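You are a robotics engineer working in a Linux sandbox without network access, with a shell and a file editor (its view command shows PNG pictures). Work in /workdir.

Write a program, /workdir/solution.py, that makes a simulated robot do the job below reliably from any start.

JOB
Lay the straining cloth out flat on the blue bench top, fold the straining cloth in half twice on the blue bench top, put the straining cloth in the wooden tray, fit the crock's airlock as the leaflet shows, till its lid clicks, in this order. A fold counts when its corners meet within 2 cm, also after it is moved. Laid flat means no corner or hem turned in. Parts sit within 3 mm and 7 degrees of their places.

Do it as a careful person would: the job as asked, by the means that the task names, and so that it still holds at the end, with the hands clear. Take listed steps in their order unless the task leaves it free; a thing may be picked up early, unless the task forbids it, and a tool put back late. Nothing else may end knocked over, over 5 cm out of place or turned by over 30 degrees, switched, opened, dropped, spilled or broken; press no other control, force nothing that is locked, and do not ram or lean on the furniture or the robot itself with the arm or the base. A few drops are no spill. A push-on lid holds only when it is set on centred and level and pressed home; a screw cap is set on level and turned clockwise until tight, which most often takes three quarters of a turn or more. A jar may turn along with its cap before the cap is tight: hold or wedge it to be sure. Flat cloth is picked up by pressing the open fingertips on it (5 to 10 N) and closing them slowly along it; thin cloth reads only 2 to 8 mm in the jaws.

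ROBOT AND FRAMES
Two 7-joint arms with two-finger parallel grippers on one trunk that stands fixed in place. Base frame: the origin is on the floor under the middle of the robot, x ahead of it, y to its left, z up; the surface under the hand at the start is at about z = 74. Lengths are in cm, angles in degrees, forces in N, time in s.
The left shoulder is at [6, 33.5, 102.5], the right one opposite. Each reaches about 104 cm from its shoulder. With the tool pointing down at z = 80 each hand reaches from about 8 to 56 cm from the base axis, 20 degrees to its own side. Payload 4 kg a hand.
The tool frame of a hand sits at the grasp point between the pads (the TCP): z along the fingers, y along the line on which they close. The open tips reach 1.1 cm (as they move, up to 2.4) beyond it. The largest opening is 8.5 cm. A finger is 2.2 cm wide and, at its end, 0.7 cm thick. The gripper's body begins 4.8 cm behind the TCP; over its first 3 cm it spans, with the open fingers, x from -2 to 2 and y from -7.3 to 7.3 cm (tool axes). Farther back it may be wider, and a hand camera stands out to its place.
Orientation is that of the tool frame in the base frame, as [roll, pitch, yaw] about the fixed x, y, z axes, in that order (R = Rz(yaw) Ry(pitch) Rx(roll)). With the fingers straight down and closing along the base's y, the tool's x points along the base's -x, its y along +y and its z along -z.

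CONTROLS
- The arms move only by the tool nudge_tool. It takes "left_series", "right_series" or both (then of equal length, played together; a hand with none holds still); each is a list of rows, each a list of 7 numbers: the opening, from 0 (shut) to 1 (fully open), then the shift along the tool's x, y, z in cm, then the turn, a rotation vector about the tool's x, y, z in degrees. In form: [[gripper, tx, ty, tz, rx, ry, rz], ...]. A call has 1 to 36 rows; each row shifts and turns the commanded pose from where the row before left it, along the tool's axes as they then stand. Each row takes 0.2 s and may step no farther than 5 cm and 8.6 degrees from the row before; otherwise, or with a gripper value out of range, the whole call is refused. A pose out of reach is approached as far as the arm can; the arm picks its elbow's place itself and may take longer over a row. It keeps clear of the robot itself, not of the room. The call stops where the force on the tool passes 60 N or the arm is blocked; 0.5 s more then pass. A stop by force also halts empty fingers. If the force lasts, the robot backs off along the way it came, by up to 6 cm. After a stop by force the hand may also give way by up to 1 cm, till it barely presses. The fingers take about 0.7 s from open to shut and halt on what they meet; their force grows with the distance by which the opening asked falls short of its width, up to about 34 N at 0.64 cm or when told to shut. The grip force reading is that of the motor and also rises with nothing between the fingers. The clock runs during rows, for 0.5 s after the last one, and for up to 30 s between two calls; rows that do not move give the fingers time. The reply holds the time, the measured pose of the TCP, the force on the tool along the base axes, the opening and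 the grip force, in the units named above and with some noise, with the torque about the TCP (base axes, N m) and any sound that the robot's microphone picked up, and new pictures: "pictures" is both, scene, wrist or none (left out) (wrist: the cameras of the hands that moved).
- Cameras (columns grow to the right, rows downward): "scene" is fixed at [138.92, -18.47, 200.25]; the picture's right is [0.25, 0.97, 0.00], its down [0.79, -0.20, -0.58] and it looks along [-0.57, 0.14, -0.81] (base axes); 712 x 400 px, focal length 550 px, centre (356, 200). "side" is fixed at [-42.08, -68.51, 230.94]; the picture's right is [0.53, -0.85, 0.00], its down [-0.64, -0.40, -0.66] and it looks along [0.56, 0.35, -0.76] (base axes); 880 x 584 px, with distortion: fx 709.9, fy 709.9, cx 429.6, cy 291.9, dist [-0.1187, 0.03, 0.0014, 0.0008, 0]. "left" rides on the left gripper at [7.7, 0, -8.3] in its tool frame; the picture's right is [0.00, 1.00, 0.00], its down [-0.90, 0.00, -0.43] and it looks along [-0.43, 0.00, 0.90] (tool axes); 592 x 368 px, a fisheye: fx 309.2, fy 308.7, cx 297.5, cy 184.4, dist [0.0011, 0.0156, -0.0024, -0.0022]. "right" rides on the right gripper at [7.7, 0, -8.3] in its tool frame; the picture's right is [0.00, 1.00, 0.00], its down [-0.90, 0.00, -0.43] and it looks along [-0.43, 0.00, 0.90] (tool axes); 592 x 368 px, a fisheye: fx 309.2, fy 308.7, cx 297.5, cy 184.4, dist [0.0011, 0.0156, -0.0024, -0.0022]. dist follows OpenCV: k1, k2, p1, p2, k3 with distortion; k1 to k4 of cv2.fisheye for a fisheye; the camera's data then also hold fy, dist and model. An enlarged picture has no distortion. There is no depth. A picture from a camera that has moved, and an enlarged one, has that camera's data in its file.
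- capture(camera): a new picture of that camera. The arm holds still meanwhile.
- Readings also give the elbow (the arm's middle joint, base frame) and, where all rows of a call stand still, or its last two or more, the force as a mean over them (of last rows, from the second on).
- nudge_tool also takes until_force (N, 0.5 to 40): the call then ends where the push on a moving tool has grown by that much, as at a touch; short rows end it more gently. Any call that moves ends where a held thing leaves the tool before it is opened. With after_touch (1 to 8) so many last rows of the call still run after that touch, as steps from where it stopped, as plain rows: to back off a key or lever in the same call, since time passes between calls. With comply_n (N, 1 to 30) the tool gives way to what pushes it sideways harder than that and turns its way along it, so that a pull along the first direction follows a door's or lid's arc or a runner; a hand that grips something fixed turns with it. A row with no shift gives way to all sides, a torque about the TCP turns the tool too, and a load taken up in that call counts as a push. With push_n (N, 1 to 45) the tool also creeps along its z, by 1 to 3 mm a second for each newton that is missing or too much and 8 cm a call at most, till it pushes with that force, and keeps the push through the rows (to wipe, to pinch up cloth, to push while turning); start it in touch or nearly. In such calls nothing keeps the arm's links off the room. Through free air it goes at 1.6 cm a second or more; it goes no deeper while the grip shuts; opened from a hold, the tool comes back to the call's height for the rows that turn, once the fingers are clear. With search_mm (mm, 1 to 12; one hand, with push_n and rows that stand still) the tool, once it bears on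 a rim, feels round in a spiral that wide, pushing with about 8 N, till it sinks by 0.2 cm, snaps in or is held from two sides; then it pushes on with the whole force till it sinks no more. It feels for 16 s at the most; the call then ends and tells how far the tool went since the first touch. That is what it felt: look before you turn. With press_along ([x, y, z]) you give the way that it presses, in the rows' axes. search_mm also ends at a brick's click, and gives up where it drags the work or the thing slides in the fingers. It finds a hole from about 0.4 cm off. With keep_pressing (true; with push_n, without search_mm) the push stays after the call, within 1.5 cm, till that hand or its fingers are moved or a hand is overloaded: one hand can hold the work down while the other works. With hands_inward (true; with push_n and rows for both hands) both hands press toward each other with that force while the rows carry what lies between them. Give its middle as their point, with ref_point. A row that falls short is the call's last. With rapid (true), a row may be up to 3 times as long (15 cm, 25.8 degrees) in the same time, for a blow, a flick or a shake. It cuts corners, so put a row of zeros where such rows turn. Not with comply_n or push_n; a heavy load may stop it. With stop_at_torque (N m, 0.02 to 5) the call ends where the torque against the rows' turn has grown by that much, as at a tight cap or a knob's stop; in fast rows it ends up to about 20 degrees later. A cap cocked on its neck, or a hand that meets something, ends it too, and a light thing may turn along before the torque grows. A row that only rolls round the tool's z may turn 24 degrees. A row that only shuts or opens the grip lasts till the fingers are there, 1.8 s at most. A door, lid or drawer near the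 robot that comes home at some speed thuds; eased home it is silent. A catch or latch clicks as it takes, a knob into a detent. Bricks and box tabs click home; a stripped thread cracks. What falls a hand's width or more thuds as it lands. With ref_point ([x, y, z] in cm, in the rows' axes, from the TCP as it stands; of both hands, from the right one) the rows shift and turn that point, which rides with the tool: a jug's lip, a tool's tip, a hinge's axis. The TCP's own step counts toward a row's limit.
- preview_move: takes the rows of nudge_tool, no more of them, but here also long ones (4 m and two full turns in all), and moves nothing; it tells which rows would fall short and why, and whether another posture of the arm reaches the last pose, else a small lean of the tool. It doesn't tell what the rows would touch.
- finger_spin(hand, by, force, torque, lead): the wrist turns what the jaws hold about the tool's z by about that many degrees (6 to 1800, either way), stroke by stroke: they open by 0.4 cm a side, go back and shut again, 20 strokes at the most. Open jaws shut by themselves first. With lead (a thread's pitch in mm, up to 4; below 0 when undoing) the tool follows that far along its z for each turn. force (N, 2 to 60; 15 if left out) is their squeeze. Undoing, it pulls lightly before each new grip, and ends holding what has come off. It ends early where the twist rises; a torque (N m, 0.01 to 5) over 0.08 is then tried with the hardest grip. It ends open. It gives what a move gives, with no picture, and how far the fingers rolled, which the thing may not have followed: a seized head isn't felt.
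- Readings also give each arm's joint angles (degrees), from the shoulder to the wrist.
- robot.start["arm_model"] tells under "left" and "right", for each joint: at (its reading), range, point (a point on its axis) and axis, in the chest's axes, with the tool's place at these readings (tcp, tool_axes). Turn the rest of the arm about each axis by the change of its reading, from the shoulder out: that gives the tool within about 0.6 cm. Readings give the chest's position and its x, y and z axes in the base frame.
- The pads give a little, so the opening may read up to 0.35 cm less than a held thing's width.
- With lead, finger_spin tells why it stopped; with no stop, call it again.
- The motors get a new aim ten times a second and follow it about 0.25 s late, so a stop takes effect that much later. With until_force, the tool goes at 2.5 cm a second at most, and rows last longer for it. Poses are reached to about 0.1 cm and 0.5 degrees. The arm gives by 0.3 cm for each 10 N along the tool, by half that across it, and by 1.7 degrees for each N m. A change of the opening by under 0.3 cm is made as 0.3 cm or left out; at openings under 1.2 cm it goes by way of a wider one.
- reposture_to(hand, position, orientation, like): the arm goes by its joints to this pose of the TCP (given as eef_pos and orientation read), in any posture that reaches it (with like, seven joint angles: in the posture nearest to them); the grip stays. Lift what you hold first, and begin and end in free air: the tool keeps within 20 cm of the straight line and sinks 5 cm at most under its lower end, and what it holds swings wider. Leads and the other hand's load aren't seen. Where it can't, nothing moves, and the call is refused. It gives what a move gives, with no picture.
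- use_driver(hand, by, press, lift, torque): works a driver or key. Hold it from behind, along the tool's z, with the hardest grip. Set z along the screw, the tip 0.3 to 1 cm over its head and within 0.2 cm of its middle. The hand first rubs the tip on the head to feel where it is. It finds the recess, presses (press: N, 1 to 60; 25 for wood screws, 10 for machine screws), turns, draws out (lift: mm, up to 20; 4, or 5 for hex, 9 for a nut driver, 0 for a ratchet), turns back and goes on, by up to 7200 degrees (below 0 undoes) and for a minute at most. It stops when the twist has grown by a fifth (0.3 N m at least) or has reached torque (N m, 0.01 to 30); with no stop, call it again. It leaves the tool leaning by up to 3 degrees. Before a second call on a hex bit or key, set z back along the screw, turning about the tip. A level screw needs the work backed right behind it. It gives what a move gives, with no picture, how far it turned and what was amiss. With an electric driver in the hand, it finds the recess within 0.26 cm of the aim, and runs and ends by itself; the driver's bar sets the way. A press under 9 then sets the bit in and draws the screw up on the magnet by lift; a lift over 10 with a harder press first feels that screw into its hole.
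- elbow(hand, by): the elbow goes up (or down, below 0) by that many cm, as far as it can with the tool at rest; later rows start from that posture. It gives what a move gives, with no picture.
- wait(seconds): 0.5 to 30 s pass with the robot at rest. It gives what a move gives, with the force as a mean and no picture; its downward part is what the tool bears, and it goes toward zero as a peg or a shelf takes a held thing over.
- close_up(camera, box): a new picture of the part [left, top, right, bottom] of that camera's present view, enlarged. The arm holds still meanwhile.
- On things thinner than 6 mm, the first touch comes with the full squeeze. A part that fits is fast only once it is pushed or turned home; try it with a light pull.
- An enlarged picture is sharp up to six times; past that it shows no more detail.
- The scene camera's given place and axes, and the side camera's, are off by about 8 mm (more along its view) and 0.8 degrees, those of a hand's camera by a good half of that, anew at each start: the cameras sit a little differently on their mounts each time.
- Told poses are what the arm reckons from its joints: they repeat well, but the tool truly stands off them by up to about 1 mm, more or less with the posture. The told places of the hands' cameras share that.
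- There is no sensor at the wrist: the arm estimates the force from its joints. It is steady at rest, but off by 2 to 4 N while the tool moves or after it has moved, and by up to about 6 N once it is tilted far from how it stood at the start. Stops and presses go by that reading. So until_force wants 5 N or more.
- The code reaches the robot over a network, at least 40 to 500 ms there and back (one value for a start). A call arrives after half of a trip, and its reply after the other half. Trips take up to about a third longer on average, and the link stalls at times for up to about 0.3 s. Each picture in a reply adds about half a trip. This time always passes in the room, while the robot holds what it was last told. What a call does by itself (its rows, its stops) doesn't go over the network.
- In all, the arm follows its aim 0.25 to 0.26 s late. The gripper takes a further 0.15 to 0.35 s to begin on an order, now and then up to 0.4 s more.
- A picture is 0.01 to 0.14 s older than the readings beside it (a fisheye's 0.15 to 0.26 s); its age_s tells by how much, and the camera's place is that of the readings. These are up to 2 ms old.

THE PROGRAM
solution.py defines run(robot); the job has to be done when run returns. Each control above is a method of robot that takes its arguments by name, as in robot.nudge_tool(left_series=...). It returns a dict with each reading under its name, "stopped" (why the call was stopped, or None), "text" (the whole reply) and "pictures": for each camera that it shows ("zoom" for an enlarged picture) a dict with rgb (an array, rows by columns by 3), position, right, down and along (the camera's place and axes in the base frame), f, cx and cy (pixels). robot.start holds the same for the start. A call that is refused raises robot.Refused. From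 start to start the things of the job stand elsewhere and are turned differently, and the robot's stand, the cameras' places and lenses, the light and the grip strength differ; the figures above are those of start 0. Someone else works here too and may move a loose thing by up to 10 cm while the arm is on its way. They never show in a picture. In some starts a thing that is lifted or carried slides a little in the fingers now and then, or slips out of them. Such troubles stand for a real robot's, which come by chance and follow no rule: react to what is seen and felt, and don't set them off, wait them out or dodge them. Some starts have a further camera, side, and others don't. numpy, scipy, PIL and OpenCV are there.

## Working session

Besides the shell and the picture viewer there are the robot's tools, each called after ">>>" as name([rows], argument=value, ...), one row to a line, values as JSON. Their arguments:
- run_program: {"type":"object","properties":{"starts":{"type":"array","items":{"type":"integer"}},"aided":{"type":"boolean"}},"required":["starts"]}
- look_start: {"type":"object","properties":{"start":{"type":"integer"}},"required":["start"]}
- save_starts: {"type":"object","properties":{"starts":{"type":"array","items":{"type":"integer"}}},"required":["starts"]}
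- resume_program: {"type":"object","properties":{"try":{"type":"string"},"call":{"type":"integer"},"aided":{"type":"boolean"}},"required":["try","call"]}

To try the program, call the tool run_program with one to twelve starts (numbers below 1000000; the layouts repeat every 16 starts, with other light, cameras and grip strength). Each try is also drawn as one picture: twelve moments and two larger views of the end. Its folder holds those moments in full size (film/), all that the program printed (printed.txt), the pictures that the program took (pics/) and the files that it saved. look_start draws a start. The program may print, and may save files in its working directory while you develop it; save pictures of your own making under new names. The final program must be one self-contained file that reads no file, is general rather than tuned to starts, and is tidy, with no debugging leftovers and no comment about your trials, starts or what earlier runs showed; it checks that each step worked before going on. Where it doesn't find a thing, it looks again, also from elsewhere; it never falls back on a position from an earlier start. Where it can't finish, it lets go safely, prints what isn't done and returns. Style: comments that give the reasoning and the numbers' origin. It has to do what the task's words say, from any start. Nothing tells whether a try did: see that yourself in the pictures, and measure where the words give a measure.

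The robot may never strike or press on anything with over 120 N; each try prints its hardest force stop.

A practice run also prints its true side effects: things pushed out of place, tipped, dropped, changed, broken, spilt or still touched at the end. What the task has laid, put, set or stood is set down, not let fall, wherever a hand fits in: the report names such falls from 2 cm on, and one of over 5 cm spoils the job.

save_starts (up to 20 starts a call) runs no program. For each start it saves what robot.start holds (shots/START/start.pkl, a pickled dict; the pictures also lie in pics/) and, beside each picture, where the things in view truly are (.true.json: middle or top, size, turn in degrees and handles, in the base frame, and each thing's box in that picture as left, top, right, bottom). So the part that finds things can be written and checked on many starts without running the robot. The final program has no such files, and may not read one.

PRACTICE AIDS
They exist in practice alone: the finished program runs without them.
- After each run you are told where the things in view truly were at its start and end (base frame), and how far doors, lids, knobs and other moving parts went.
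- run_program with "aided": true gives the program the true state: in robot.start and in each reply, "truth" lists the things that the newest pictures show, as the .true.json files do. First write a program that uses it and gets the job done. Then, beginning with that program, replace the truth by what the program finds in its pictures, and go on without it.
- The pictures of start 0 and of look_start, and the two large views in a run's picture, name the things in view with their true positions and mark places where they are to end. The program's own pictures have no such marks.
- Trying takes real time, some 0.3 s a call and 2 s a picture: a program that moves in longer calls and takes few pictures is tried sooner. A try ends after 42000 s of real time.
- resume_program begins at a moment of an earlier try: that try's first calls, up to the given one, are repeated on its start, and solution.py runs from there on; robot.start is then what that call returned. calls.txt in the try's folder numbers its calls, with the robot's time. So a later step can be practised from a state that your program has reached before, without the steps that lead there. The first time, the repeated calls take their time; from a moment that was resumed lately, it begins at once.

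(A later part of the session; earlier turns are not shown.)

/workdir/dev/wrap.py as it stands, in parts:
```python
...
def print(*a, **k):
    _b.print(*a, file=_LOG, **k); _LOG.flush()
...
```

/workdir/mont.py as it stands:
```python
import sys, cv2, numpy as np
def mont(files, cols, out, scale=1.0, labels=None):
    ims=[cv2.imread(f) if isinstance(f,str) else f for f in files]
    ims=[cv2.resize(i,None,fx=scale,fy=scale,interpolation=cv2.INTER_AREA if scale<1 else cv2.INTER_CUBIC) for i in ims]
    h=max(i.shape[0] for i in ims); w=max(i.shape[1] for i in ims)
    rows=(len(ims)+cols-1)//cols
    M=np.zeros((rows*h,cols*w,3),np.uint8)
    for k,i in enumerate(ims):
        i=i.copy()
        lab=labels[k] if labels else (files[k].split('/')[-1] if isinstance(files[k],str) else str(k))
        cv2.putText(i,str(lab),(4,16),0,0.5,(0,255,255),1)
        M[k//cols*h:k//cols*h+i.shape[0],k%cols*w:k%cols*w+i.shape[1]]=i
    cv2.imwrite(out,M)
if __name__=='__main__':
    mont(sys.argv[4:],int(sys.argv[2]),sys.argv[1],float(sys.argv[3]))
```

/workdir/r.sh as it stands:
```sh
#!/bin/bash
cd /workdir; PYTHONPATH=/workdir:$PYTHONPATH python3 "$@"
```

```bash
cd /workdir; cat t32.py; cat t28.py; cat dv.py; cat lg.sh; ./r.sh t32.py 021 2 7 12 9 14 5 4 51 55 1 6 13
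```

```text
from dv import *
import re
np.set_printoptions(precision=1,suppress=True,linewidth=250,sign=' ',floatmode='fixed')
run=sys.argv[1]
for s in map(int,sys.argv[2:]):
    L=open('runs/%s_start%d/log.txt'%(run,s)).read().split('\n'); P={}
    for i,l in enumerate(L):
        if l.startswith('PEEK') and 'face_pass' not in L[i-1] and 'TRUE' in l:
            n=int(L[i-1].split()[0][1:]); tag=l.split()[1]
            if tag in('faced','down','free','hung'): P[tag]=rec(run,s,n)
            if tag=='free' and 'faced' in P and 'down' in P:
                C={k:np.array(r['truth']['straining cloth']['own_corners']) for k,r in P.items()}
                for h in HANDS:
                    a,b=pose_in(P['faced'],h),pose_in(P['down'],h); ta,tb=a.p+2.4*a.R[:,2],b.p+2.4*b.R[:,2]
                    held=np.flatnonzero(distance(C['faced'],ta)<4.6)
                    if not len(held): continue
                    f=b.R[:,2]; dip=math.degrees(math.atan2(-f[2],abs(f[1]))); ahead=math.degrees(math.asin(f[0]))
                    print(s,n,L[i-1].split()[-1][-6:],h[0],'tip',tb-(0,0,74),'dip %.0f ahead %.0f'%(dip,ahead),' '.join('%s>%s free%s'%(((C['faced'][k]-ta)@a.R)[[0,2]],(C['down'][k]-tb)@b.R,(C['free'][k]-np.r_[tb[:2],74])*(1,SIDE[h],1)) for k in held[:4]))
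                P={}
# t28.py RUN cols W start:n[:kind] ...  -> montage of recorded pictures (true corners marked)
from dv import *
run,cols,W=sys.argv[1],int(sys.argv[2]),int(sys.argv[3]); ims=[];labs=[]
for a in sys.argv[4:]:
    s,n,*o=a.split(':'); s,n=int(s),int(n); n=min(m for m in range(n,n+30) if os.path.exists('runs/%s_start%d/rec%03d.pkl'%(run,s,m))); r=rec(run,s,n); k,d=next(iter(r['pictures'].items())); im=np.ascontiguousarray(d['rgb'][...,::-1])
    t=r['truth'].get('straining cloth')
    if o and o[0]=='p':
        pic=pic_of(run,s,r,'right'); R=float(o[1]) if len(o)>1 else 22; P=Plan(pic,t['centre'],R,TOP+0.4,W/2/R); im=P.rgb.copy()
        for c in t['own_corners']:
            q=pic.on_level(np.array(c),TOP+0.4); cv2.circle(im,tuple(((q-P.origin)*W/2/R).astype(int)[::-1].tolist()),2,(0,255,0),-1)
        im=show(im)
    f=W/max(im.shape[:2]); ims.append(cv2.resize(im,None,fx=f,fy=f,interpolation=cv2.INTER_AREA if f<1 else cv2.INTER_CUBIC)); labs.append('%d:%d %s'%(s,n,r['where'][:28]))
mont(ims,cols,'v/a.png',1.0,labs)
import pickle,glob,sys,os,numpy as np,cv2
sys.path.insert(0,'/workdir')
from mont import mont
for _f in sorted(glob.glob('/workdir/src/*.py')): exec(compile(open(_f).read(),_f,'exec'))
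def pose_of(d,gap=8.52):
    r=np.array(d['right']);dn=np.array(d['down']);al=np.array(d['along'])
    A=np.c_[[0,1,0],[-0.903,0,-0.43],[-0.43,0,0.903]]
    R=np.c_[r,dn,al]@np.linalg.inv(A); u,_,vt=np.linalg.svd(R); R=u@vt
    return Way(np.array(d['position'])-R@CAMERA,R,gap)
def truth(rep):
    return {t['name'] + ('_top' if 'top' in t else ''): t for t in rep.get('truth',[])}
_C={}
def old(run,s):
    R=pickle.load(open('/workdir/runs/%s_start%d/rec.pkl'%(run,s),'rb')); D=dict(R); T={}
    for t,r in R[:10 if run=='012' else 2][::-1]: T.update(truth(r))
    f='/tmp/err_%s_%d.pkl'%(run,s)
    if os.path.exists(f): E=pickle.load(open(f,'rb'))
    else:
        E={}
        for h in HANDS:
            ds=[r['pictures'][h] for t,r in R if t.endswith(h) and h in r['pictures']]
            E[h]=mount_error(dict(ds[0],rgb=np.mean([d['rgb'] for d in ds],0)),pose_of(ds[0]))
        pickle.dump(E,open(f,'wb'))
    return R,T,E
S012=[0,1,2,3,4,5,7,8,9,11,13,14]; S011=[0,1,2,3,4,5,6,7,8,10,11,14]
def show(im): return np.ascontiguousarray(im[::-1,::-1,::-1])
def rec(run,s,n): return pickle.load(open('/workdir/runs/%s_start%d/rec%03d.pkl'%(run,s,n),'rb'))
def recs(run,s,key=''):
    out=[pickle.load(open(f,'rb')) for f in sorted(glob.glob('/workdir/runs/%s_start%d/rec*.pkl'%(run,s)))]
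    return [r for r in out if key in r['where']]
def pose_in(r,h):
    p,o,g=r['pose'][h]; return Way(np.array(p),Rot.from_euler('xyz',o,degrees=True).as_matrix(),g)
def errs(run,s):
    f='/tmp/err_%s_%d.pkl'%(run,s)
    if not os.path.exists(f):
        R=recs(run,s,'whole<survey'); E={}
        for h in HANDS:
            ds=[r for r in R if h in r['pictures']]
            E[h]=mount_error(dict(ds[-1]['pictures'][h],rgb=np.mean([d['pictures'][h]['rgb'] for d in ds],0)),pose_in(ds[-1],h))
        pickle.dump(E,open(f,'wb'))
    return pickle.load(open(f,'rb'))
def pic_of(run,s,r,h=None):
    k=next(iter(r['pictures'])); h=h or (k if k in HANDS else min(HANDS,key=lambda h:distance(r['pose'][h][0],r['pictures'][k]['position'])))
    return Picture(r['pictures'][k],pose_in(r,h),errs(run,s)[h])
LAY=pickle.load(open('/tmp/layouts.pkl','rb'))
def bench_of(s):
    tb=LAY[s%16]['blue bench top_top']['top']; return Bench(tb[0]-34.8,tb[1]-62.8,tb[1]+62.8)
#!/bin/bash
# usage: lg.sh RUN START  -> non-move lines + brief moves
grep -v -E '^  #[0-9]+ (capture|close_up)' runs/$1_start$2/log.txt | awk '/^  #/{ if ($0 ~ /stopped|REFUSED|short/) print substr($0,1,60) " ... " substr($0, index($0,"stopped"), 160); else {w=$3; split(w,a,"<"); k=a[1] "<" a[2]; if (k!=last) printf "%s %s %s\n", $1,$2,w; last=k}; next} {print substr($0,1,230)}'
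2 155 s<fold l tip [ 66.0 -10.5   2.1] dip 50 ahead -4 [-0.1 -2.3]>[ 0.1  0.0 -2.2] free[ 1.5  1.9  0.2]
2 155 s<fold r tip [ 66.2 -44.4   2.3] dip 50 ahead 1 [-0.3 -3.1]>[-0.1 -0.0 -3.2] free[ 0.9  3.2  0.2]
2 206 s<fold l tip [ 70.5 -14.1   2.5] dip 50 ahead 1 [-0.1 -2.6]>[ 0.2  0.1 -2.7] free[ 1.3  3.4  0.3] [-0.1 -2.9]>[-0.3 -0.0 -2.9] free[ 1.2  3.6  0.4]
2 261 n_tray l tip [ 74.0 -14.3   3.8] dip 50 ahead 10 [-1.5 -3.5]>[-1.2  0.1 -3.5] free[ 2.6  4.7  0.7] [-1.8 -3.5]>[-1.5  0.1 -3.6] free[ 3.2  4.8  0.5] [-0.7 -3.4]>[-0.9 -0.1 -3.4] free[ 2.1  4.5  0.9] [-0.0 -3.6]>[-0.3  0.0 -3.6] free[ 1.6  4.8  0.8]
7 105 s<fold l tip [ 76.0   5.5   2.1] dip 50 ahead 3 [-0.1 -2.6]>[ 0.1 -0.0 -2.6] free[ 1.8  2.5  0.2]
7 105 s<fold r tip [ 76.3 -23.3   2.2] dip 50 ahead 5 [ 0.3 -2.8]>[ 0.5 -0.0 -2.9] free[ 1.3  2.8  0.2]
7 153 s<fold l tip [ 71.4   5.0   2.7] dip 50 ahead -4 [ 0.3 -3.2]>[-0.1 -0.1 -3.1] free[ 0.8  3.9  0.4] [ 0.7 -3.5]>[ 1.0 -0.0 -3.4] free[ 0.6  4.1  0.3]
7 208 n_tray l tip [ 82.3   1.9   4.1] dip 48 ahead 15 [-1.0 -3.6]>[-0.7  0.1 -3.6] free[ 4.0  5.2  0.5] [ 0.2 -3.7]>[ 0.1 -0.2 -3.6] free[ 3.5  5.1  2.3] [ 0.1 -3.8]>[ 0.4 -0.0 -3.7] free[ 2.9  5.4  2.2] [-0.9 -3.6]>[-0.6 -0.0 -3.6] free[ 4.8  4.9  1.5]
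12 143 s<fold l tip [ 75.3 -10.4   2.2] dip 50 ahead 8 [-0.3 -2.7]>[-0.1 -0.0 -2.7] free[ 1.9  2.7  0.3]
12 143 s<fold r tip [ 75.8 -39.3   2.2] dip 49 ahead 13 [-0.2 -3.0]>[ 0.1 -0.0 -3.0] free[ 1.8  2.6  0.7]
12 201 s<fold l tip [ 70.7 -13.0   2.9] dip 50 ahead 2 [ 0.2 -3.5]>[ 0.7  0.1 -3.5] free[ 3.0  4.4  0.1] [ 0.2 -3.3]>[ 0.0  0.1 -3.2] free[ 2.3  4.2  0.3]
12 254 n_tray l tip [ 82.7 -13.7   4.0] dip 45 ahead 24 [-0.3 -4.0]>[ 0.2 -0.1 -3.8] free[ 3.0  5.1  2.7] [ 0.9 -2.2]>[ 1.1 -0.1 -2.0] free[ 2.0  3.8  1.9] [ 1.1 -2.1]>[ 1.2 -0.1 -2.1] free[ 1.6  4.0  2.0] [-0.4 -3.5]>[ 0.0  0.1 -3.5] free[ 4.7  4.4  1.8]
9 177 s<fold l tip [66.5 -9.6  2.1] dip 50 ahead -4 [ 0.3 -2.2]>[ 0.3 -0.0 -2.3] free[ 1.3  2.0  0.8]
9 177 s<fold r tip [ 66.0 -43.2   2.2] dip 50 ahead -1 [-0.1 -3.3]>[ 0.1  0.0 -3.3] free[ 0.8  3.3  0.9]
9 227 s<fold l tip [ 70.8 -13.1   2.5] dip 50 ahead 2 [ 0.0 -2.8]>[-0.3 -0.1 -2.7] free[ 1.1  3.9  0.5] [ 0.1 -3.0]>[ 0.5  0.1 -2.9] free[ 1.0  4.2  0.4]
9 294 n_tray l tip [ 74.7 -13.5   3.6] dip 49 ahead 9 [ 1.5 -4.2]>[ 2.1  0.0 -4.1] free[-0.0  5.5  0.9] [ 0.8 -3.8]>[ 0.7 -0.1 -3.7] free[ 0.8  4.7  1.2] [-0.6 -4.3]>[-0.3  0.1 -4.4] free[ 2.3  6.0  0.6] [-0.8 -4.1]>[-0.5 -0.2 -4.1] free[ 2.3  5.6  0.9]
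14 138 s<fold l tip [ 76.3 -10.9   2.2] dip 65 ahead 15 [-0.0 -3.5]>[ 0.3  0.1 -3.3] free[ 1.8  2.9  0.4]
14 138 s<fold r tip [ 75.5 -39.2   1.9] dip 66 ahead 6 [-0.4 -2.8]>[-0.1  0.0 -2.7] free[ 1.7  2.9  0.3]
14 189 s<fold l tip [ 71.4 -18.4   2.8] dip 49 ahead 7 [ 0.8 -4.0]>[ 1.3  0.1 -4.0] free[ 3.0  5.5  0.1] [ 1.3 -4.2]>[ 1.3  0.0 -4.0] free[ 1.2  5.5  0.2]
5 153 s<fold l tip [66.0 -5.4  1.9] dip 50 ahead -4 [-0.2 -2.9]>[ 0.0 -0.0 -2.9] free[ 1.4  2.7  1.2]
5 153 s<fold r tip [ 65.9 -38.9   1.9] dip 50 ahead -4 [-0.1 -2.5]>[-0.0  0.2 -2.5] free[ 1.0  2.4  1.4]
5 203 s<fold l tip [70.6 -7.6  2.3] dip 50 ahead -1 [-0.1 -3.3]>[-0.1 -0.1 -3.5] free[ 1.6  3.8  0.2] [ 0.1 -3.5]>[-0.0 -0.2 -3.6] free[ 1.1  3.9  0.7]
5 256 n_tray l tip [74.4 -8.4  3.6] dip 50 ahead 5 [-1.0 -4.3]>[-0.7 -0.0 -4.4] free[ 3.3  4.9  1.4] [-1.2 -4.0]>[-0.7  0.1 -3.9] free[ 2.7  5.2  0.8] [-0.1 -3.9]>[-0.4 -0.2 -3.9] free[ 2.1  4.6  2.3] [ 0.2 -3.8]>[ 0.6 -0.1 -3.8] free[ 1.9  4.7  1.9]
4 105 s<fold l tip [71.5 -3.3  2.0] dip 58 ahead -0 [ 0.2 -3.2]>[ 0.4 -0.0 -3.4] free[ 0.9  3.1  0.2]
4 105 s<fold r tip [ 71.0 -31.7   1.9] dip 58 ahead -2 [ 0.3 -2.5]>[ 0.4 -0.0 -2.6] free[ 1.5  2.4  0.3]
4 155 s<fold l tip [65.9 -7.1  2.5] dip 50 ahead -4 [ 0.4 -3.4]>[-0.0  0.0 -3.3] free[ 0.5  4.0  1.1] [-0.1 -3.2]>[ 0.3  0.1 -3.2] free[ 0.9  3.9  1.0]
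4 207 n_tray l tip [77.4 -9.8  4.0] dip 49 ahead 11 [-0.8 -3.6]>[-0.4  0.1 -3.6] free[ 2.7  5.0  0.5] [ 1.3 -4.3]>[ 1.1 -0.1 -4.3] free[ 0.9  5.5  1.0] [ 0.9 -3.8]>[ 0.8 -0.0 -3.8] free[ 1.1  5.2  0.8] [-0.2 -4.2]>[-0.1  0.1 -4.2] free[ 2.4  5.4  0.5]
51 172 s<fold l tip [71.4 -7.0  2.1] dip 50 ahead -2 [ 0.3 -3.2]>[ 0.5 -0.0 -3.3] free[ 1.1  2.9  0.3]
51 172 s<fold r tip [ 71.1 -35.6   2.1] dip 50 ahead 2 [ 0.2 -2.9]>[ 0.5  0.1 -3.0] free[ 1.8  2.6  0.3]
51 221 s<fold l tip [65.9 -7.5  2.5] dip 50 ahead -4 [ 0.4 -2.9]>[ 0.8 -0.0 -3.0] free[ 0.7  3.6  0.9] [ 0.4 -2.9]>[ 0.1 -0.1 -3.0] free[ 0.5  3.7  1.0]
51 276 n_tray l tip [ 77.2 -10.1   4.0] dip 49 ahead 11 [-0.9 -3.9]>[-0.7 -0.0 -3.9] free[ 2.7  5.1  0.6] [ 0.2 -4.0]>[ 0.2 -0.0 -4.0] free[ 1.8  5.2  0.9] [ 0.6 -4.1]>[ 0.4 -0.1 -4.1] free[ 1.5  5.2  1.1] [-1.0 -3.4]>[-0.8  0.1 -3.5] free[ 3.2  4.8  0.5]
55 134 s<fold l tip [ 76.7   5.3   2.2] dip 50 ahead 5 [-0.1 -3.4]>[ 0.3 -0.0 -3.4] free[ 0.9  3.3  0.3]
55 134 s<fold r tip [ 75.5 -23.2   2.2] dip 50 ahead 3 [-0.2 -2.6]>[ 0.1  0.0 -2.6] free[ 2.5  2.4  0.3]
55 186 s<fold l tip [ 71.5   2.7   2.7] dip 50 ahead -4 [-0.2 -3.2]>[ 0.1  0.0 -3.3] free[ 2.0  3.5  0.1] [ 0.1 -3.2]>[ 0.1 -0.1 -3.2] free[ 2.0  3.4  0.3]
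55 243 n_tray l tip [ 82.9   1.5   3.9] dip 49 ahead 15 [-0.7 -4.0]>[-0.1 -0.1 -4.0] free[ 2.7  5.5  0.6] [-0.6 -1.9]>[-0.4 -0.2 -1.9] free[ 2.2  3.1  0.9] [ 0.4 -2.2]>[ 0.3 -0.2 -2.2] free[ 1.4  3.5  1.0] [-1.2 -3.6]>[-0.9  0.0 -3.6] free[ 3.5  5.2  0.6]
1 117 s<fold l tip [66.0 -5.2  1.9] dip 50 ahead -4 [ 0.4 -2.5]>[ 0.5  0.0 -2.5] free[ 1.6  2.2  0.3]
1 117 s<fold r tip [ 66.0 -34.0   2.1] dip 50 ahead -4 [-0.3 -3.2]>[ 0.0  0.0 -3.1] free[ 1.4  3.0  0.2]
1 167 s<fold l tip [61.0 -4.4  2.6] dip 50 ahead -5 [-0.3 -2.4]>[-0.6 -0.0 -2.3] free[ 1.5  3.1  1.2] [ 0.2 -2.7]>[ 0.5 -0.0 -2.6] free[ 1.0  3.6  0.6]
1 226 n_tray l tip [72.7 -7.1  3.9] dip 50 ahead 1 [-0.5 -3.6]>[-0.2  0.1 -3.6] free[ 1.9  5.0  0.5] [-0.0 -3.0]>[-0.3 -0.1 -3.0] free[ 1.8  4.6  1.1] [ 0.1 -3.2]>[ 0.3 -0.0 -3.2] free[ 1.3  4.9  1.0] [-0.8 -3.1]>[-0.7  0.0 -3.2] free[ 2.3  4.8  0.5]
6 119 s<fold l tip [61.8 -6.4  1.8] dip 50 ahead -4 [ 0.5 -3.0]>[ 0.8  0.0 -2.9] free[ 0.5  3.2  0.3]
6 119 s<fold r tip [ 60.9 -40.1   2.0] dip 50 ahead -4 [-0.1 -2.8]>[ 0.2  0.0 -2.9] free[ 1.6  2.6  0.2]
6 171 s<fold l tip [66.1 -7.7  2.6] dip 50 ahead -5 [ 0.3 -3.2]>[ 0.2  0.0 -3.1] free[ 0.7  4.0  0.4] [-0.0 -2.5]>[ 0.3  0.1 -2.5] free[ 1.0  3.4  0.4]
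6 224 n_tray l tip [ 69.5 -10.0   3.4] dip 50 ahead -3 [-0.2 -3.6]>[ 0.3 -0.0 -3.6] free[ 3.1  4.6  2.0] [-0.3 -3.5]>[-0.4 -0.1 -3.4] free[ 3.5  4.8  2.4] [-1.3 -3.8]>[-0.7  0.1 -3.8] free[ 3.5  5.0  0.7] [-0.6 -3.9]>[-0.2  0.0 -3.9] free[ 3.8  4.6  1.5]
13 163 s<fold l tip [ 61.6 -11.2   2.1] dip 50 ahead -4 [-0.4 -2.8]>[-0.1  0.0 -2.7] free[ 1.2  2.7  0.4]
13 163 s<fold r tip [ 61.0 -45.0   2.0] dip 50 ahead -4 [-0.2 -2.8]>[-0.0 -0.1 -2.8] free[ 1.2  2.8  0.2]
13 213 s<fold l tip [ 66.5 -14.4   2.3] dip 50 ahead -5 [ 0.0 -3.7]>[ 0.3  0.1 -3.8] free[ 1.0  4.7  0.1] [-0.1 -3.3]>[-0.4  0.1 -3.3] free[ 1.1  4.3  0.4]
13 266 n_tray l tip [ 69.2 -13.6   3.8] dip 50 ahead 0 [-0.8 -4.4]>[-0.3  0.1 -4.2] free[ 2.1  5.7  1.0] [-0.6 -4.4]>[-0.0  0.2 -4.3] free[ 2.2  5.8  0.5] [ 1.0 -3.5]>[ 0.9 -0.0 -3.4] free[ 0.3  5.3  1.2] [ 1.2 -3.6]>[ 1.7 -0.0 -3.3] free[-0.1  5.4  1.1]
```

```bash
cd /workdir; cat t27.py; sed -n 255,272p src/h_cloth.py; cat runs/021_start2/log.txt | grep -v '^  #' | cut -c1-330 | tail -60
```

```text
# max pairwise corner distance through the second fold and the tray step
import re,sys,ast,numpy as np
from scipy.spatial.distance import pdist
np.set_printoptions(precision=1,suppress=True,linewidth=220,sign=' ')
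def tr(l):
    m=re.search(r'TRUE (\[\[.*?\]\])',l); return np.array(ast.literal_eval(m.group(1))) if m else None
run=sys.argv[1]
for s in sys.argv[2:]:
    L=open('runs/%s_start%s/log.txt'%(run,s)).read().split('\n'); print('==',s); w=''; t=0; on=False
    for i,l in enumerate(L):
        if l.startswith('  #'):
            w=l; m=re.search(r' t([\d.]+) ',l); t=float(m.group(1)) if m else t
        C=tr(l)
        if C is None or not (l.startswith('PEEK') or l.startswith('     ')): continue
        ww=w.split()[-1]
        if not any(k in ww for k in ('fold','put_in_tray','check_in_tray','quarter_turn','take_corners','at_edge')) or 'face_pass' in ww: continue
        d=np.sort(pdist(C)); tag=l.split()[1] if l.startswith('PEEK') else 'seen'
        if d[0]>8 and tag!='seen': continue
        print('%5s t%3.0f %-6s %-34s'%(w.split()[0],t,tag,ww[-34:]),('max %.1f'%d[-1]) if d[-1]<8 else ('pairs %.1f %.1f'%tuple(d[:2])) if d[0]<8 else 'flat',str((C-(0,0,74)).round(1).tolist()).replace(' ',''))
        arms.play({hand: [pose(hand, 3.3, LAYER + 0.15), pose(hand, -0.5, LAYER), pose(hand, -1, 3)]}, 0.7)
        arms.play(self.both(lambda each: [arms.shifted(each, 1.5 * UP), arms.shifted(each, 7 * UP)]))

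    # ---- taking hold and letting go

    def take_corners(self, outline, grip, see, meanwhile=None):
        """Take the near corners by their faces. Returns the outline at that time and where the fingertips belong."""
        arms = self.arms
        for _ in range(3):
            outline = self.at_edge(outline, grip.overhang, see)
            if meanwhile:
                meanwhile()
            tips = {hand: np.array([self.edge - BEFORE_EDGE, corner[1] - grip.bite * SIDE[hand]])
                    for hand, corner in zip(HANDS, outline.corners)}
            approach = self.both(lambda hand: face_approach(hand, tips[hand], grip.opening))
            arms.go(self.both(lambda hand: [arms.raised(hand, 98), approach[hand][0]]), 4.8, 1.5)
            arms.lift_elbow('right', 25)
            arms.lift_elbow('left', 8)
PEEK free TRUE [[39.1, -6.7, 74.1], [73.7, -7.7, 74.1], [72.7, -47.0, 74.1], [38.4, -45.5, 74.3]] top 74.6 open 1.0
SEEN open 1.02 angle -2.0 size [34.4 39. ] gaps [0.4 0.3 0.1 0.3] sides [ 0.4 -0.3  0.5  0.4] spill 0.5 corners [[39.3, -6.0], [38.7, -45.4], [72.8, -46.7], [74.1, -7.2]] 
     TRUE [[39.1, -6.7, 74.1], [73.7, -7.7, 74.1], [72.7, -47.0, 74.1], [38.4, -45.5, 74.3]] top 74.6 open 1.0
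PEEK slid TRUE [[35.6, -7.9, 73.3], [70.0, -7.9, 74.1], [69.6, -47.4, 74.1], [35.2, -45.6, 73.5]] top 74.6 open 0.99
SEEN open 0.98 angle -1.0 size [34.4 39. ] gaps [0.6 0.5 0.2 0.3] sides [-0.5 -0.4  0.8 -0.1] spill 0.4 corners [[36.0, -7.2], [35.8, -45.8], [69.7, -47.1], [70.3, -7.3]] 
     TRUE [[35.6, -7.9, 73.3], [70.0, -7.9, 74.1], [69.6, -47.4, 74.1], [35.2, -45.6, 73.5]] top 74.6 open 0.99
WRIST beside TRUE [[35.6, -7.9, 73.3], [70.0, -7.9, 74.1], [69.6, -47.4, 74.1], [35.2, -45.6, 73.5]] top 74.6 open 0.99
WRIST faced TRUE [[35.4, -7.6, 75.1], [70.0, -7.9, 74.1], [69.6, -47.4, 74.1], [35.2, -46.1, 75.3]] top 75.4 open 0.99
PEEK faced TRUE [[35.4, -7.6, 75.1], [70.0, -7.9, 74.1], [69.6, -47.4, 74.1], [35.2, -46.1, 75.3]] top 75.4 open 0.99
PEEK pulled TRUE [[32.9, -7.9, 75.9], [67.5, -7.6, 74.1], [67.3, -47.1, 74.1], [32.8, -45.7, 76.3]] top 76.3 open 0.97
WRIST arch4 TRUE [[55.4, -8.2, 89.5], [67.3, -7.8, 74.1], [67.8, -47.1, 74.1], [55.3, -46.3, 90.3]] top 90.3 open 0.52
FAR left [67.32 -7.64] was [70.32 -7.34] TRUE [[61.2, -8.3, 84.6], [67.3, -7.8, 74.1], [67.8, -47.1, 74.1], [61.1, -46.2, 85.6]] top 85.6 open 0.51
FAR right [ 67.7  -47.35] was [ 69.7  -47.15] TRUE [[61.1, -8.3, 84.6], [67.3, -7.8, 74.1], [67.8, -47.1, 74.1], [61.1, -46.2, 85.6]] top 85.6 open 0.51
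PEEK down TRUE [[66.0, -9.0, 77.7], [67.3, -7.8, 74.1], [67.9, -47.1, 74.1], [66.3, -46.4, 78.7]] top 78.7 open 0.51
PEEK free TRUE [[67.5, -8.6, 74.2], [67.3, -8.0, 74.1], [68.0, -47.1, 74.2], [67.1, -47.6, 74.2]] top 75.6 open 0.51
SEEN open 0.52 angle 0.5 size [17.2 39. ] gaps [0.1 0.1 0.7 0.3] sides [ 0.9 -0.3  1.   0. ] spill 1.0 corners [[50.5, -7.4], [51.1, -47.3], [68.0, -47.5], [67.7, -7.5]] 
     TRUE [[67.5, -8.6, 74.2], [67.3, -8.0, 74.1], [68.0, -47.1, 74.2], [67.1, -47.6, 74.2]] top 75.6 open 0.51
MISSES [0.92 0.48 1.   1.04] [0.4  0.37]
PEEK slid TRUE [[40.5, -11.4, 74.3], [40.4, -11.1, 74.1], [78.7, -9.7, 74.2], [79.0, -10.5, 74.2]] top 75.5 open 0.49
SEEN open 0.50 angle 2.0 size [39.  17.2] gaps [0.2 0.4 0.1 0.8] sides [-0.1  0.7 -0.2  0.2] spill 0.8 corners [[40.6, -10.8], [39.5, -27.8], [79.2, -26.3], [79.7, -9.3]] 
     TRUE [[40.5, -11.4, 74.3], [40.4, -11.1, 74.1], [78.7, -9.7, 74.2], [79.0, -10.5, 74.2]] top 75.5 open 0.49
PEEK slid TRUE [[35.6, -12.1, 73.6], [35.6, -11.8, 73.4], [74.3, -11.1, 74.2], [74.6, -11.9, 74.2]] top 75.9 open 0.49
SEEN open 0.49 angle -1.5 size [39.  17.2] gaps [0.4 0.2 0.1 0.7] sides [-1.9 -0.2 -0.2  0.6] spill 1.0 corners [[35.6, -11.6], [35.2, -26.9], [74.0, -27.8], [75.2, -10.8]] 
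     TRUE [[35.6, -12.1, 73.6], [35.6, -11.8, 73.4], [74.3, -11.1, 74.2], [74.6, -11.9, 74.2]] top 75.9 open 0.49
WRIST beside TRUE [[35.6, -12.1, 73.6], [35.6, -11.8, 73.4], [74.3, -11.1, 74.2], [74.6, -11.9, 74.2]] top 75.9 open 0.49
WRIST faced TRUE [[35.4, -11.7, 75.2], [35.4, -11.4, 75.2], [73.9, -11.0, 74.1], [73.9, -11.6, 74.3]] top 76.0 open 0.49
PEEK faced TRUE [[35.4, -11.7, 75.2], [35.4, -11.4, 75.2], [73.9, -11.0, 74.1], [73.9, -11.6, 74.3]] top 76.0 open 0.49
PEEK pulled TRUE [[33.1, -12.0, 76.1], [33.1, -11.8, 76.1], [72.0, -11.3, 74.1], [72.1, -12.0, 74.3]] top 76.6 open 0.51
WRIST arch4 TRUE [[58.7, -11.7, 91.7], [58.9, -11.7, 92.1], [72.0, -11.3, 74.1], [72.1, -12.0, 74.3]] top 93.4 open 0.26
FAR left [ 72.2 -11.2] was [ 75.2 -10.8] TRUE [[65.3, -11.7, 86.0], [65.7, -11.7, 86.4], [72.0, -11.3, 74.1], [72.1, -12.0, 74.3]] top 87.8 open 0.25
PEEK down TRUE [[70.3, -12.3, 78.4], [70.7, -12.4, 78.8], [72.0, -11.3, 74.1], [72.1, -12.0, 74.3]] top 80.7 open 0.25
PEEK half TRUE [[70.3, -12.2, 78.3], [70.7, -12.3, 78.7], [72.0, -11.3, 74.1], [72.1, -11.9, 74.3]] top 78.7 open 0.26
PEEK free TRUE [[71.8, -10.7, 74.3], [71.7, -10.5, 74.4], [72.0, -11.3, 74.1], [72.1, -11.9, 74.2]] top 76.5 open 0.26
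SEEN open 0.26 angle 2.5 size [19.5 17.2] gaps [0.2 0.  1.4 0.2] sides [-0.1  0.2  0.7 -0.1] spill 0.9 corners [[52.6, -11.2], [53.7, -28.2], [73.3, -28.1], [72.0, -10.3]] 
     TRUE [[71.8, -10.7, 74.3], [71.7, -10.5, 74.4], [72.0, -11.3, 74.1], [72.1, -11.9, 74.2]] top 76.5 open 0.26
MISSES [0.85 0.78] [0.98]
PEEK slid TRUE [[40.4, -9.7, 74.3], [40.2, -9.7, 74.5], [41.2, -9.6, 74.1], [41.8, -9.4, 74.2]] top 77.0 open 0.25
SEEN open 0.24 angle -1.5 size [17.2 19.5] gaps [0.  0.3 0.3 1.5] sides [-2.4 -0.3 -0.1  0.6] spill 0.7 corners [[41.0, -9.4], [40.8, -26.5], [57.7, -26.7], [58.7, -7.4]] 
     TRUE [[40.4, -9.7, 74.3], [40.2, -9.7, 74.5], [41.2, -9.6, 74.1], [41.8, -9.4, 74.2]] top 77.0 open 0.25
PEEK slid TRUE [[34.0, -10.6, 73.9], [33.7, -10.7, 74.0], [34.8, -10.5, 73.6], [35.3, -10.3, 74.1]] top 78.2 open 0.22
SEEN open 0.22 angle 1.0 size [17.2  15.11] gaps [0.5 0.5 0.4 0.7] sides [0. 0. 0. 0.] spill 0.0 corners [[34.1, -9.9], [34.6, -25.0], [51.8, -24.7], [51.3, -9.6]] 
     TRUE [[34.0, -10.6, 73.9], [33.7, -10.7, 74.0], [34.8, -10.5, 73.6], [35.3, -10.3, 74.1]] top 78.2 open 0.22
TRAYVOTES 43
TRAYVOTES 88
WRIST beside TRUE [[34.0, -10.6, 73.9], [33.7, -10.7, 74.0], [34.8, -10.5, 73.6], [35.3, -10.3, 74.1]] top 78.2 open 0.22
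WRIST faced TRUE [[33.9, -9.9, 75.7], [33.6, -10.0, 75.8], [34.7, -9.8, 75.5], [35.3, -9.6, 75.7]] top 76.7 open 0.25
PEEK faced TRUE [[33.9, -9.9, 75.7], [33.6, -10.0, 75.8], [34.7, -9.8, 75.5], [35.3, -9.6, 75.7]] top 76.7 open 0.25
PEEK hung TRUE [[34.2, -12.2, 90.6], [34.3, -12.4, 90.9], [34.1, -12.0, 90.2], [34.2, -11.5, 89.7]] top 91.4 open 0.08
PEEK down TRUE [[74.4, -12.4, 80.9], [74.7, -12.5, 81.1], [74.1, -12.5, 80.8], [73.6, -12.1, 80.6]] top 81.7 open 0.22
PEEK half TRUE [[74.3, -12.4, 80.9], [74.7, -12.5, 81.0], [74.1, -12.6, 80.8], [73.5, -12.1, 80.6]] top 81.0 open 0.25
PEEK free TRUE [[76.6, -9.6, 74.7], [77.2, -9.5, 74.5], [76.1, -9.8, 74.9], [75.6, -9.5, 74.8]] top 76.4 open 0.27
TRAYVOTES 89
SEEN open 0.25 angle 0.0 size [17.2 19.5] gaps [0.6 0.3 0.4 0. ] sides [ 0.3 -0.3 -0.6  0.9] spill 0.7 corners [[59.1, -8.6], [59.6, -28.4], [76.4, -28.5], [77.1, -9.6]] 
     TRUE [[76.6, -9.6, 74.7], [77.2, -9.5, 74.5], [76.1, -9.8, 74.9], [75.6, -9.5, 74.8]] top 76.4 open 0.27
OBLIQUE TRUE [[76.6, -9.6, 74.7], [77.2, -9.5, 74.5], [76.1, -9.8, 74.9], [75.6, -9.5, 74.8]] top 76.4 open 0.27
TRAYVOTES 93
TRAYVOTES 84
CLOTH END 578.8 {'fit the ring', 'fit the float', 'fit the lid', 'fit the cup', 'fit the bung'} {'name': 'straining cloth', 'centre': [61.4, -44.2, 74.8], 'corners': [[49.2, -40.2, 76.1], [58.3, -57.1, 74.5], [73.4, -48.7, 76.1], [65.5, -32.0, 74.5]], 'top_z': 76.4, 'own_corners': [[65.0, -32.4, 74.7], [65.5, -32.0, 74.5], [64.6
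Done.
END 582.5
```

```bash
cd /workdir; cat > t34.py <<'EOF'
# stages of the 4 corners, relative to their mean; order: as own_corners
import re,sys,ast,numpy as np
from scipy.spatial.distance import pdist
np.set_printoptions(precision=1,suppress=True,linewidth=250,sign=' ',floatmode='fixed')
def tr(l):
    m=re.search(r'TRUE (\[\[.*?\]\])',l); return np.array(ast.literal_eval(m.group(1))) if m else None
def f(C): return ' '.join('(%4.1f %4.1f %3.1f)'%tuple(c) for c in C)
run=sys.argv[1]
for s in sys.argv[2:]:
    L=open('runs/%s_start%s/log.txt'%(run,s)).read().split('\n'); print('==',s); w=''; top=None; prev=None
    for i,l in enumerate(L):
        if l.startswith('  #'): w=l
        if l.startswith('FAR left'): far=np.array(re.search(r'\[(.*?)\]',l).group(1).split(),float)
        if l.startswith('MISSES') and top is not None: print('      ',l)
        C=tr(l)
        if C is None: continue
        tag=l.split()[1] if l.startswith(('PEEK','WRIST')) else l.split()[0]
        d=np.sort(pdist(C))
        if tag=='faced' and 'face_pass' not in w and d[0]<4 and d[-1]>8 and l.startswith('PEEK'):
            o=np.argsort(C[:,0]); top=np.r_[o[2:][np.argsort(C[o[2:],2])],o[:2][np.argsort(C[o[:2],2])]]
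        if top is None: continue
        D=C[top]-(0,0,74)
        if d[-1]<8 and tag in('free','slid','faced','OBLIQUE','hung') and not l.startswith('WRIST'):
            m=D.mean(0)*(1,1,0)
            if tag=='free' and 'fold' in w: m=D[:2].mean(0)*(1,1,0); ex='far err %s'%(far-m[:2])
            else: ex=''
            print('%5s %-7s max %.1f'%(w.split()[0],tag,d[-1]),f(D-m),m[:2],ex)
EOF
python3 t34.py 021 2 7 12 9 14 5 4 51 55 1 6 13
```

```text
== 2
 #206 free    max 1.5 (-0.0  0.3 0.1) ( 0.0 -0.3 0.2) (-0.2  0.9 0.3) (-0.3  1.1 0.4) [ 72.0 -11.6] far err [ 0.2  0.4]
       MISSES [0.85 0.78] [0.98]
 #217 slid    max 1.7 ( 0.3  0.0 0.1) ( 0.9  0.2 0.2) (-0.5 -0.1 0.3) (-0.7 -0.1 0.5) [40.9 -9.6] 
 #224 slid    max 1.7 ( 0.3  0.0 -0.4) ( 0.8  0.2 0.1) (-0.5 -0.1 -0.1) (-0.8 -0.2 0.0) [ 34.5 -10.5] 
 #248 faced   max 1.7 ( 0.3  0.0 1.5) ( 0.9  0.2 1.7) (-0.5 -0.1 1.7) (-0.8 -0.2 1.8) [34.4 -9.8] 
 #255 hung    max 1.5 (-0.1  0.0 16.2) ( 0.0  0.5 15.7) ( 0.0 -0.2 16.6) ( 0.1 -0.4 16.9) [ 34.2 -12.0] 
 #261 free    max 1.6 (-0.3 -0.2 0.9) (-0.8  0.1 0.8) ( 0.2  0.0 0.7) ( 0.8  0.1 0.5) [76.4 -9.6] 
 #270 OBLIQUE max 1.6 (-0.3 -0.2 0.9) (-0.8  0.1 0.8) ( 0.2  0.0 0.7) ( 0.8  0.1 0.5) [76.4 -9.6] 
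== 7
 #153 free    max 1.0 ( 0.0  0.0 0.1) ( 0.0  0.0 0.3) (-0.2  0.7 0.4) (-0.4  0.9 0.3) [ 72.4   8.2] far err [ 0.6 -0.1]
       MISSES [0.43 0.25] [1.27]
 #162 slid    max 1.0 ( 0.4  0.2 0.1) ( 0.4  0.2 0.3) (-0.4 -0.2 0.5) (-0.5 -0.3 0.3) [ 44.7   5.2] 
 #169 slid    max 1.0 ( 0.5  0.2 -0.7) ( 0.5  0.2 -0.5) (-0.4 -0.1 -0.5) (-0.4 -0.2 -0.7) [ 40.0   5.2] 
 #196 faced   max 1.3 ( 0.6  0.2 1.8) ( 0.5  0.2 2.0) (-0.6 -0.2 2.1) (-0.5 -0.1 1.9) [ 39.7   5.4] 
 #202 hung    max 1.1 (-0.1  0.3 15.8) ( 0.0  0.4 15.7) ( 0.1 -0.3 16.6) ( 0.0 -0.3 16.5) [ 39.1   5.1] 
 #208 free    max 2.1 (-0.3 -0.0 2.3) (-0.9  0.2 2.2) ( 0.2  0.0 0.5) ( 1.0 -0.2 1.5) [ 86.1   7.0] 
 #219 OBLIQUE max 2.1 (-0.3 -0.0 2.3) (-0.9  0.2 2.2) ( 0.2  0.0 0.5) ( 1.0 -0.2 1.5) [ 86.1   7.0] 
== 12
 #201 free    max 2.4 ( 0.0 -0.1 0.1) ( 0.0  0.1 0.2) ( 0.7  1.6 0.3) ( 1.4  1.8 0.1) [ 72.3 -10.4] far err [-0.1  0.3]
       MISSES [0.68 0.53] [1.71]
 #210 slid    max 2.3 ( 1.0 -0.6 0.1) ( 0.7 -0.7 0.2) (-0.8  0.2 0.3) (-0.8  0.9 0.1) [ 45.0 -10.1] 
 #217 slid    max 2.2 ( 0.8 -0.6 0.1) ( 0.6 -0.7 0.1) (-0.8  0.2 0.1) (-0.7  0.9 -0.6) [ 40.7 -10.4] 
 #241 faced   max 2.4 ( 0.9 -0.7 1.3) ( 0.7 -0.7 1.3) (-0.8  0.3 2.0) (-0.8  0.9 2.0) [40.5 -9.8] 
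 #248 hung    max 2.1 (-0.1 -0.3 13.9) (-0.0 -0.4 14.0) ( 0.2  0.2 15.7) ( 0.1  0.7 15.7) [ 38.9 -10.7] 
 #254 free    max 3.1 (-1.2 -0.3 2.0) (-0.8 -0.5 1.9) ( 1.9  0.1 1.8) ( 0.2  0.8 2.7) [85.5 -9.4] 
 #263 OBLIQUE max 3.1 (-1.2 -0.3 2.0) (-0.8 -0.5 1.9) ( 1.9  0.1 1.8) ( 0.2  0.8 2.7) [85.5 -9.4] 
== 9
 #227 free    max 2.4 (-0.2  0.3 0.1) ( 0.2 -0.3 0.3) (-0.2  1.7 0.5) (-0.3  1.9 0.4) [ 72.1 -10.8] far err [ 0.2  0.6]
       MISSES [1.48 0.24] [1.49]
 #236 slid    max 2.4 ( 0.5 -0.1 0.1) ( 1.4  0.2 0.3) (-0.9 -0.1 0.6) (-1.0 -0.1 0.4) [40.8 -9.5] 
 #243 slid    max 2.3 ( 0.6  0.0 -0.3) ( 1.2  0.5 0.0) (-0.8 -0.2 -0.1) (-0.9 -0.4 -0.3) [ 33.7 -12.2] 
 #250 slid    max 2.4 ( 0.6 -0.0 0.1) ( 1.4  0.2 0.2) (-0.8 -0.0 0.3) (-1.0 -0.1 0.2) [ 38.8 -11.6] 
 #257 slid    max 2.4 ( 0.6 -0.1 0.1) ( 1.3  0.3 0.2) (-0.9  0.0 0.3) (-1.0 -0.2 0.2) [ 35.3 -12.3] 
 #282 faced   max 2.3 ( 0.6 -0.2 1.7) ( 1.2  0.2 1.9) (-0.9  0.0 2.1) (-1.1 -0.1 1.8) [ 35.5 -10.7] 
 #288 hung    max 2.6 (-0.1 -0.1 15.0) ( 0.1  0.8 14.1) ( 0.1 -0.2 16.3) (-0.1 -0.5 16.4) [ 34.3 -10.0] 
 #294 free    max 2.4 (-0.5 -0.8 1.2) (-1.3  0.1 0.9) ( 1.0  0.6 0.6) ( 1.0  0.2 0.9) [76.0 -8.1] 
== 14
 #189 free    max 3.3 ( 0.0 -0.2 0.1) (-0.0  0.1 0.2) ( 2.0  2.5 0.1) ( 0.1  2.5 0.2) [ 72.5 -15.4] far err [ 0.4  0.3]
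       MISSES [0.59 2.26] [2.13]
== 5
 #203 free    max 1.4 ( 0.1  0.2 0.1) (-0.0 -0.2 0.3) ( 0.4  1.0 0.2) (-0.1  1.1 0.7) [71.8 -4.8] far err [ 0.2  0.0]
       MISSES [ 1.27 -0.09] [0.9]
 #212 slid    max 1.4 ( 0.4  0.0 0.1) ( 0.8 -0.1 0.3) (-0.5  0.3 0.2) (-0.6 -0.2 0.6) [39.7 -4.7] 
 #219 slid    max 1.3 ( 0.5  0.0 -0.7) ( 0.7 -0.1 -0.1) (-0.5  0.3 -0.5) (-0.6 -0.2 0.0) [34.7 -6.3] 
 #244 faced   max 1.4 ( 0.5  0.0 1.8) ( 0.8 -0.1 1.8) (-0.5  0.2 2.1) (-0.6 -0.2 2.1) [34.6 -5.5] 
 #250 hung    max 1.3 (-0.1  0.0 16.0) ( 0.0  0.2 15.4) ( 0.0  0.1 16.7) ( 0.1 -0.4 16.6) [34.3 -5.2] 
 #256 free    max 1.7 (-0.4 -0.2 2.3) (-0.6 -0.2 1.9) ( 0.8  0.0 1.4) ( 0.2  0.3 0.8) [76.9 -3.5] 
 #264 OBLIQUE max 1.7 (-0.4 -0.2 2.3) (-0.6 -0.2 1.9) ( 0.8  0.0 1.4) ( 0.2  0.3 0.8) [76.9 -3.5] 
== 4
 #155 free    max 2.0 ( 0.3 -0.2 0.1) (-0.4  0.1 0.3) (-0.3  1.1 1.0) (-0.7  1.2 1.1) [67.1 -4.3] far err [ 0.4  0.3]
       MISSES [1.18 0.39] [0.93]
 #164 slid    max 1.8 ( 0.8  0.4 0.1) ( 0.5 -0.2 0.3) (-0.5  0.1 0.8) (-0.7 -0.3 0.9) [39.8 -6.0] 
 #171 slid    max 1.9 ( 0.8  0.5 0.1) ( 0.5 -0.2 0.2) (-0.5  0.0 0.8) (-0.8 -0.2 0.9) [35.5 -7.0] 
 #194 faced   max 2.2 ( 1.0  0.5 2.0) ( 0.6 -0.1 1.9) (-0.5  0.1 2.1) (-1.0 -0.5 2.0) [35.2 -7.1] 
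 #201 hung    max 1.9 (-0.1  0.8 15.0) (-0.1  0.1 15.0) ( 0.0 -0.0 16.0) ( 0.0 -0.8 16.1) [34.0 -6.3] 
 #207 free    max 1.9 (-0.9  0.2 1.0) (-0.7 -0.1 0.8) ( 0.6  0.1 0.5) ( 0.9 -0.3 0.5) [79.2 -4.5] 
 #215 OBLIQUE max 1.9 (-0.9  0.2 1.0) (-0.7 -0.1 0.8) ( 0.6  0.1 0.5) ( 0.9 -0.3 0.5) [79.2 -4.5] 
== 51
 #221 free    max 1.9 (-0.2  0.2 0.1) ( 0.1 -0.2 0.1) (-0.8  1.2 1.0) (-0.6  1.1 0.9) [67.2 -5.0] far err [ 0.3  0.3]
       MISSES [1.23 0.11] [0.81]
 #230 slid    max 1.9 ( 0.4  0.2 0.1) ( 0.8  0.5 0.1) (-0.6 -0.5 1.0) (-0.6 -0.2 0.9) [39.4 -6.3] 
 #237 slid    max 1.9 ( 0.5  0.2 -0.1) ( 0.9  0.5 0.0) (-0.7 -0.5 0.1) (-0.6 -0.1 0.1) [35.0 -6.6] 
 #263 faced   max 1.8 ( 0.5  0.2 2.0) ( 0.9  0.4 2.0) (-0.7 -0.5 2.0) (-0.6 -0.0 2.0) [34.9 -6.4] 
 #270 hung    max 1.7 ( 0.0  0.4 15.7) (-0.1  0.7 15.6) ( 0.0 -0.7 16.5) ( 0.0 -0.3 16.6) [34.2 -6.8] 
 #276 free    max 1.8 (-0.5  0.1 0.9) (-0.8  0.1 1.1) ( 0.9 -0.3 0.5) ( 0.4  0.0 0.6) [79.5 -5.0] 
 #285 OBLIQUE max 1.8 (-0.5  0.1 0.9) (-0.8  0.1 1.1) ( 0.9 -0.3 0.5) ( 0.4  0.0 0.6) [79.5 -5.0] 
== 55
 #186 free    max 1.8 ( 0.2 -0.5 0.1) (-0.2  0.6 0.2) ( 1.4  0.8 0.3) ( 1.4  0.9 0.1) [ 72.1   5.3] far err [ 0.7  0.4]
       MISSES [ 0.9  -0.47] [0.82]
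 #195 slid    max 2.2 ( 0.9 -0.7 0.1) (-0.1 -1.2 0.1) (-0.5  0.8 0.2) (-0.3  1.0 0.1) [ 45.1   4.4] 
 #204 slid    max 2.1 ( 0.9 -0.7 -0.1) (-0.1 -1.1 -0.3) (-0.5  0.9 -0.3) (-0.3  0.9 -0.6) [ 40.1   3.1] 
 #231 faced   max 2.1 ( 1.0 -0.5 1.3) ( 0.0 -0.9 1.2) (-0.8  0.5 1.9) (-0.3  1.0 2.0) [ 39.8   3.1] 
 #237 hung    max 2.2 (-0.1 -0.2 14.6) (-0.1 -1.0 15.3) ( 0.1  0.2 16.5) ( 0.1  0.9 16.3) [ 39.0   4.0] 
 #243 free    max 2.7 (-1.0 -0.8 1.0) (-0.2 -1.2 0.9) ( 1.1  0.9 0.6) ( 0.2  1.2 0.6) [ 85.3   5.8] 
 #254 OBLIQUE max 2.7 (-1.0 -0.8 1.0) (-0.2 -1.2 0.9) ( 1.1  0.9 0.6) ( 0.2  1.2 0.6) [ 85.3   5.8] 
== 1
 #167 free    max 1.2 (-0.1  0.1 0.1) ( 0.0 -0.1 0.2) ( 0.3  0.2 1.2) (-0.2  0.8 0.6) [62.2 -1.6] far err [ 0.3  0.2]
       MISSES [0.5  1.04] [0.59]
 #176 slid    max 1.3 ( 0.3 -0.2 0.1) ( 0.3  0.0 0.2) (-0.0  0.3 1.3) (-0.5 -0.2 0.7) [36.4 -2.4] 
 #183 slid    max 1.4 ( 0.4 -0.2 -0.3) ( 0.4  0.0 -0.2) (-0.1  0.3 0.9) (-0.5 -0.2 0.4) [30.1 -3.0] 
 #212 faced   max 0.9 ( 0.3 -0.1 1.4) ( 0.4  0.0 1.6) (-0.2  0.2 1.9) (-0.5 -0.2 1.6) [30.1 -2.4] 
 #220 hung    max 1.1 (-0.1 -0.1 15.5) (-0.0  0.3 15.3) ( 0.2  0.2 16.0) (-0.0 -0.3 16.2) [29.1 -4.2] 
 #226 free    max 1.1 (-0.0 -0.2 1.1) (-0.5  0.1 1.0) ( 0.1  0.2 0.5) ( 0.5 -0.0 0.5) [74.5 -2.3] 
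 #237 OBLIQUE max 1.2 (-0.0 -0.2 1.2) (-0.5  0.1 1.1) ( 0.1  0.2 0.5) ( 0.5 -0.0 0.5) [74.5 -2.3] 
== 6
 #171 free    max 1.0 (-0.0  0.1 0.1) ( 0.0 -0.0 0.3) ( 0.0  0.4 0.4) (-0.2  1.0 0.4) [67.0 -4.7] far err [ 0.7  0.1]
       MISSES [0.81 0.96] [1.17]
 #180 slid    max 1.0 ( 0.2  0.0 0.1) ( 0.4  0.0 0.3) (-0.1  0.1 0.4) (-0.6 -0.1 0.5) [35.5 -5.5] 
 #187 slid    max 1.0 ( 0.4  0.0 -0.6) ( 0.4  0.0 -0.2) (-0.1  0.1 -0.2) (-0.6 -0.1 -0.3) [29.8 -6.3] 
 #211 faced   max 1.1 ( 0.3 -0.0 1.7) ( 0.4 -0.0 1.8) (-0.1  0.2 2.0) (-0.7 -0.0 2.1) [29.8 -5.6] 
 #218 hung    max 1.1 (-0.1 -0.1 15.9) (-0.0  0.2 15.5) ( 0.1  0.2 16.0) ( 0.1 -0.2 16.5) [29.2 -6.9] 
 #224 free    max 1.7 ( 0.0  0.0 2.4) (-0.4 -0.2 2.0) ( 0.3 -0.2 1.5) ( 0.0  0.2 0.7) [73.0 -5.2] 
 #235 OBLIQUE max 1.7 ( 0.0  0.0 2.4) (-0.4 -0.2 2.0) ( 0.3 -0.2 1.5) ( 0.0  0.2 0.7) [73.0 -5.2] 
== 13
 #213 free    max 1.9 (-0.1  0.1 0.1) ( 0.1 -0.1 0.2) ( 0.5  1.4 0.4) ( 0.4  1.8 0.1) [ 67.1 -11.5] far err [ 0.9 -0.0]
       MISSES [1.67 0.34] [1.48]
 #222 slid    max 2.0 ( 0.8 -0.3 0.1) ( 1.0 -0.1 0.2) (-0.6  0.4 0.4) (-1.0  0.2 0.1) [ 35.0 -10.6] 
 #229 slid    max 1.9 ( 0.7 -0.3 0.0) ( 0.9 -0.2 0.1) (-0.7  0.4 0.1) (-0.9  0.2 -0.5) [ 30.5 -11.3] 
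 #253 faced   max 2.2 ( 0.8 -0.3 1.7) ( 1.0 -0.2 1.8) (-0.9  0.2 2.3) (-1.1  0.3 2.1) [ 30.5 -10.4] 
 #260 hung    max 2.2 (-0.1 -0.1 14.8) (-0.1  0.2 14.3) ( 0.1 -0.0 16.3) ( 0.0 -0.0 16.5) [ 29.3 -10.0] 
 #266 free    max 2.4 (-0.8 -0.2 1.2) (-1.2 -0.1 1.1) ( 1.1  0.3 0.5) ( 1.0  0.2 1.0) [70.3 -8.1] 
 #274 OBLIQUE max 2.4 (-0.8 -0.2 1.2) (-1.2 -0.1 1.1) ( 1.1  0.3 0.5) ( 1.0  0.2 1.0) [70.3 -8.1] 
```

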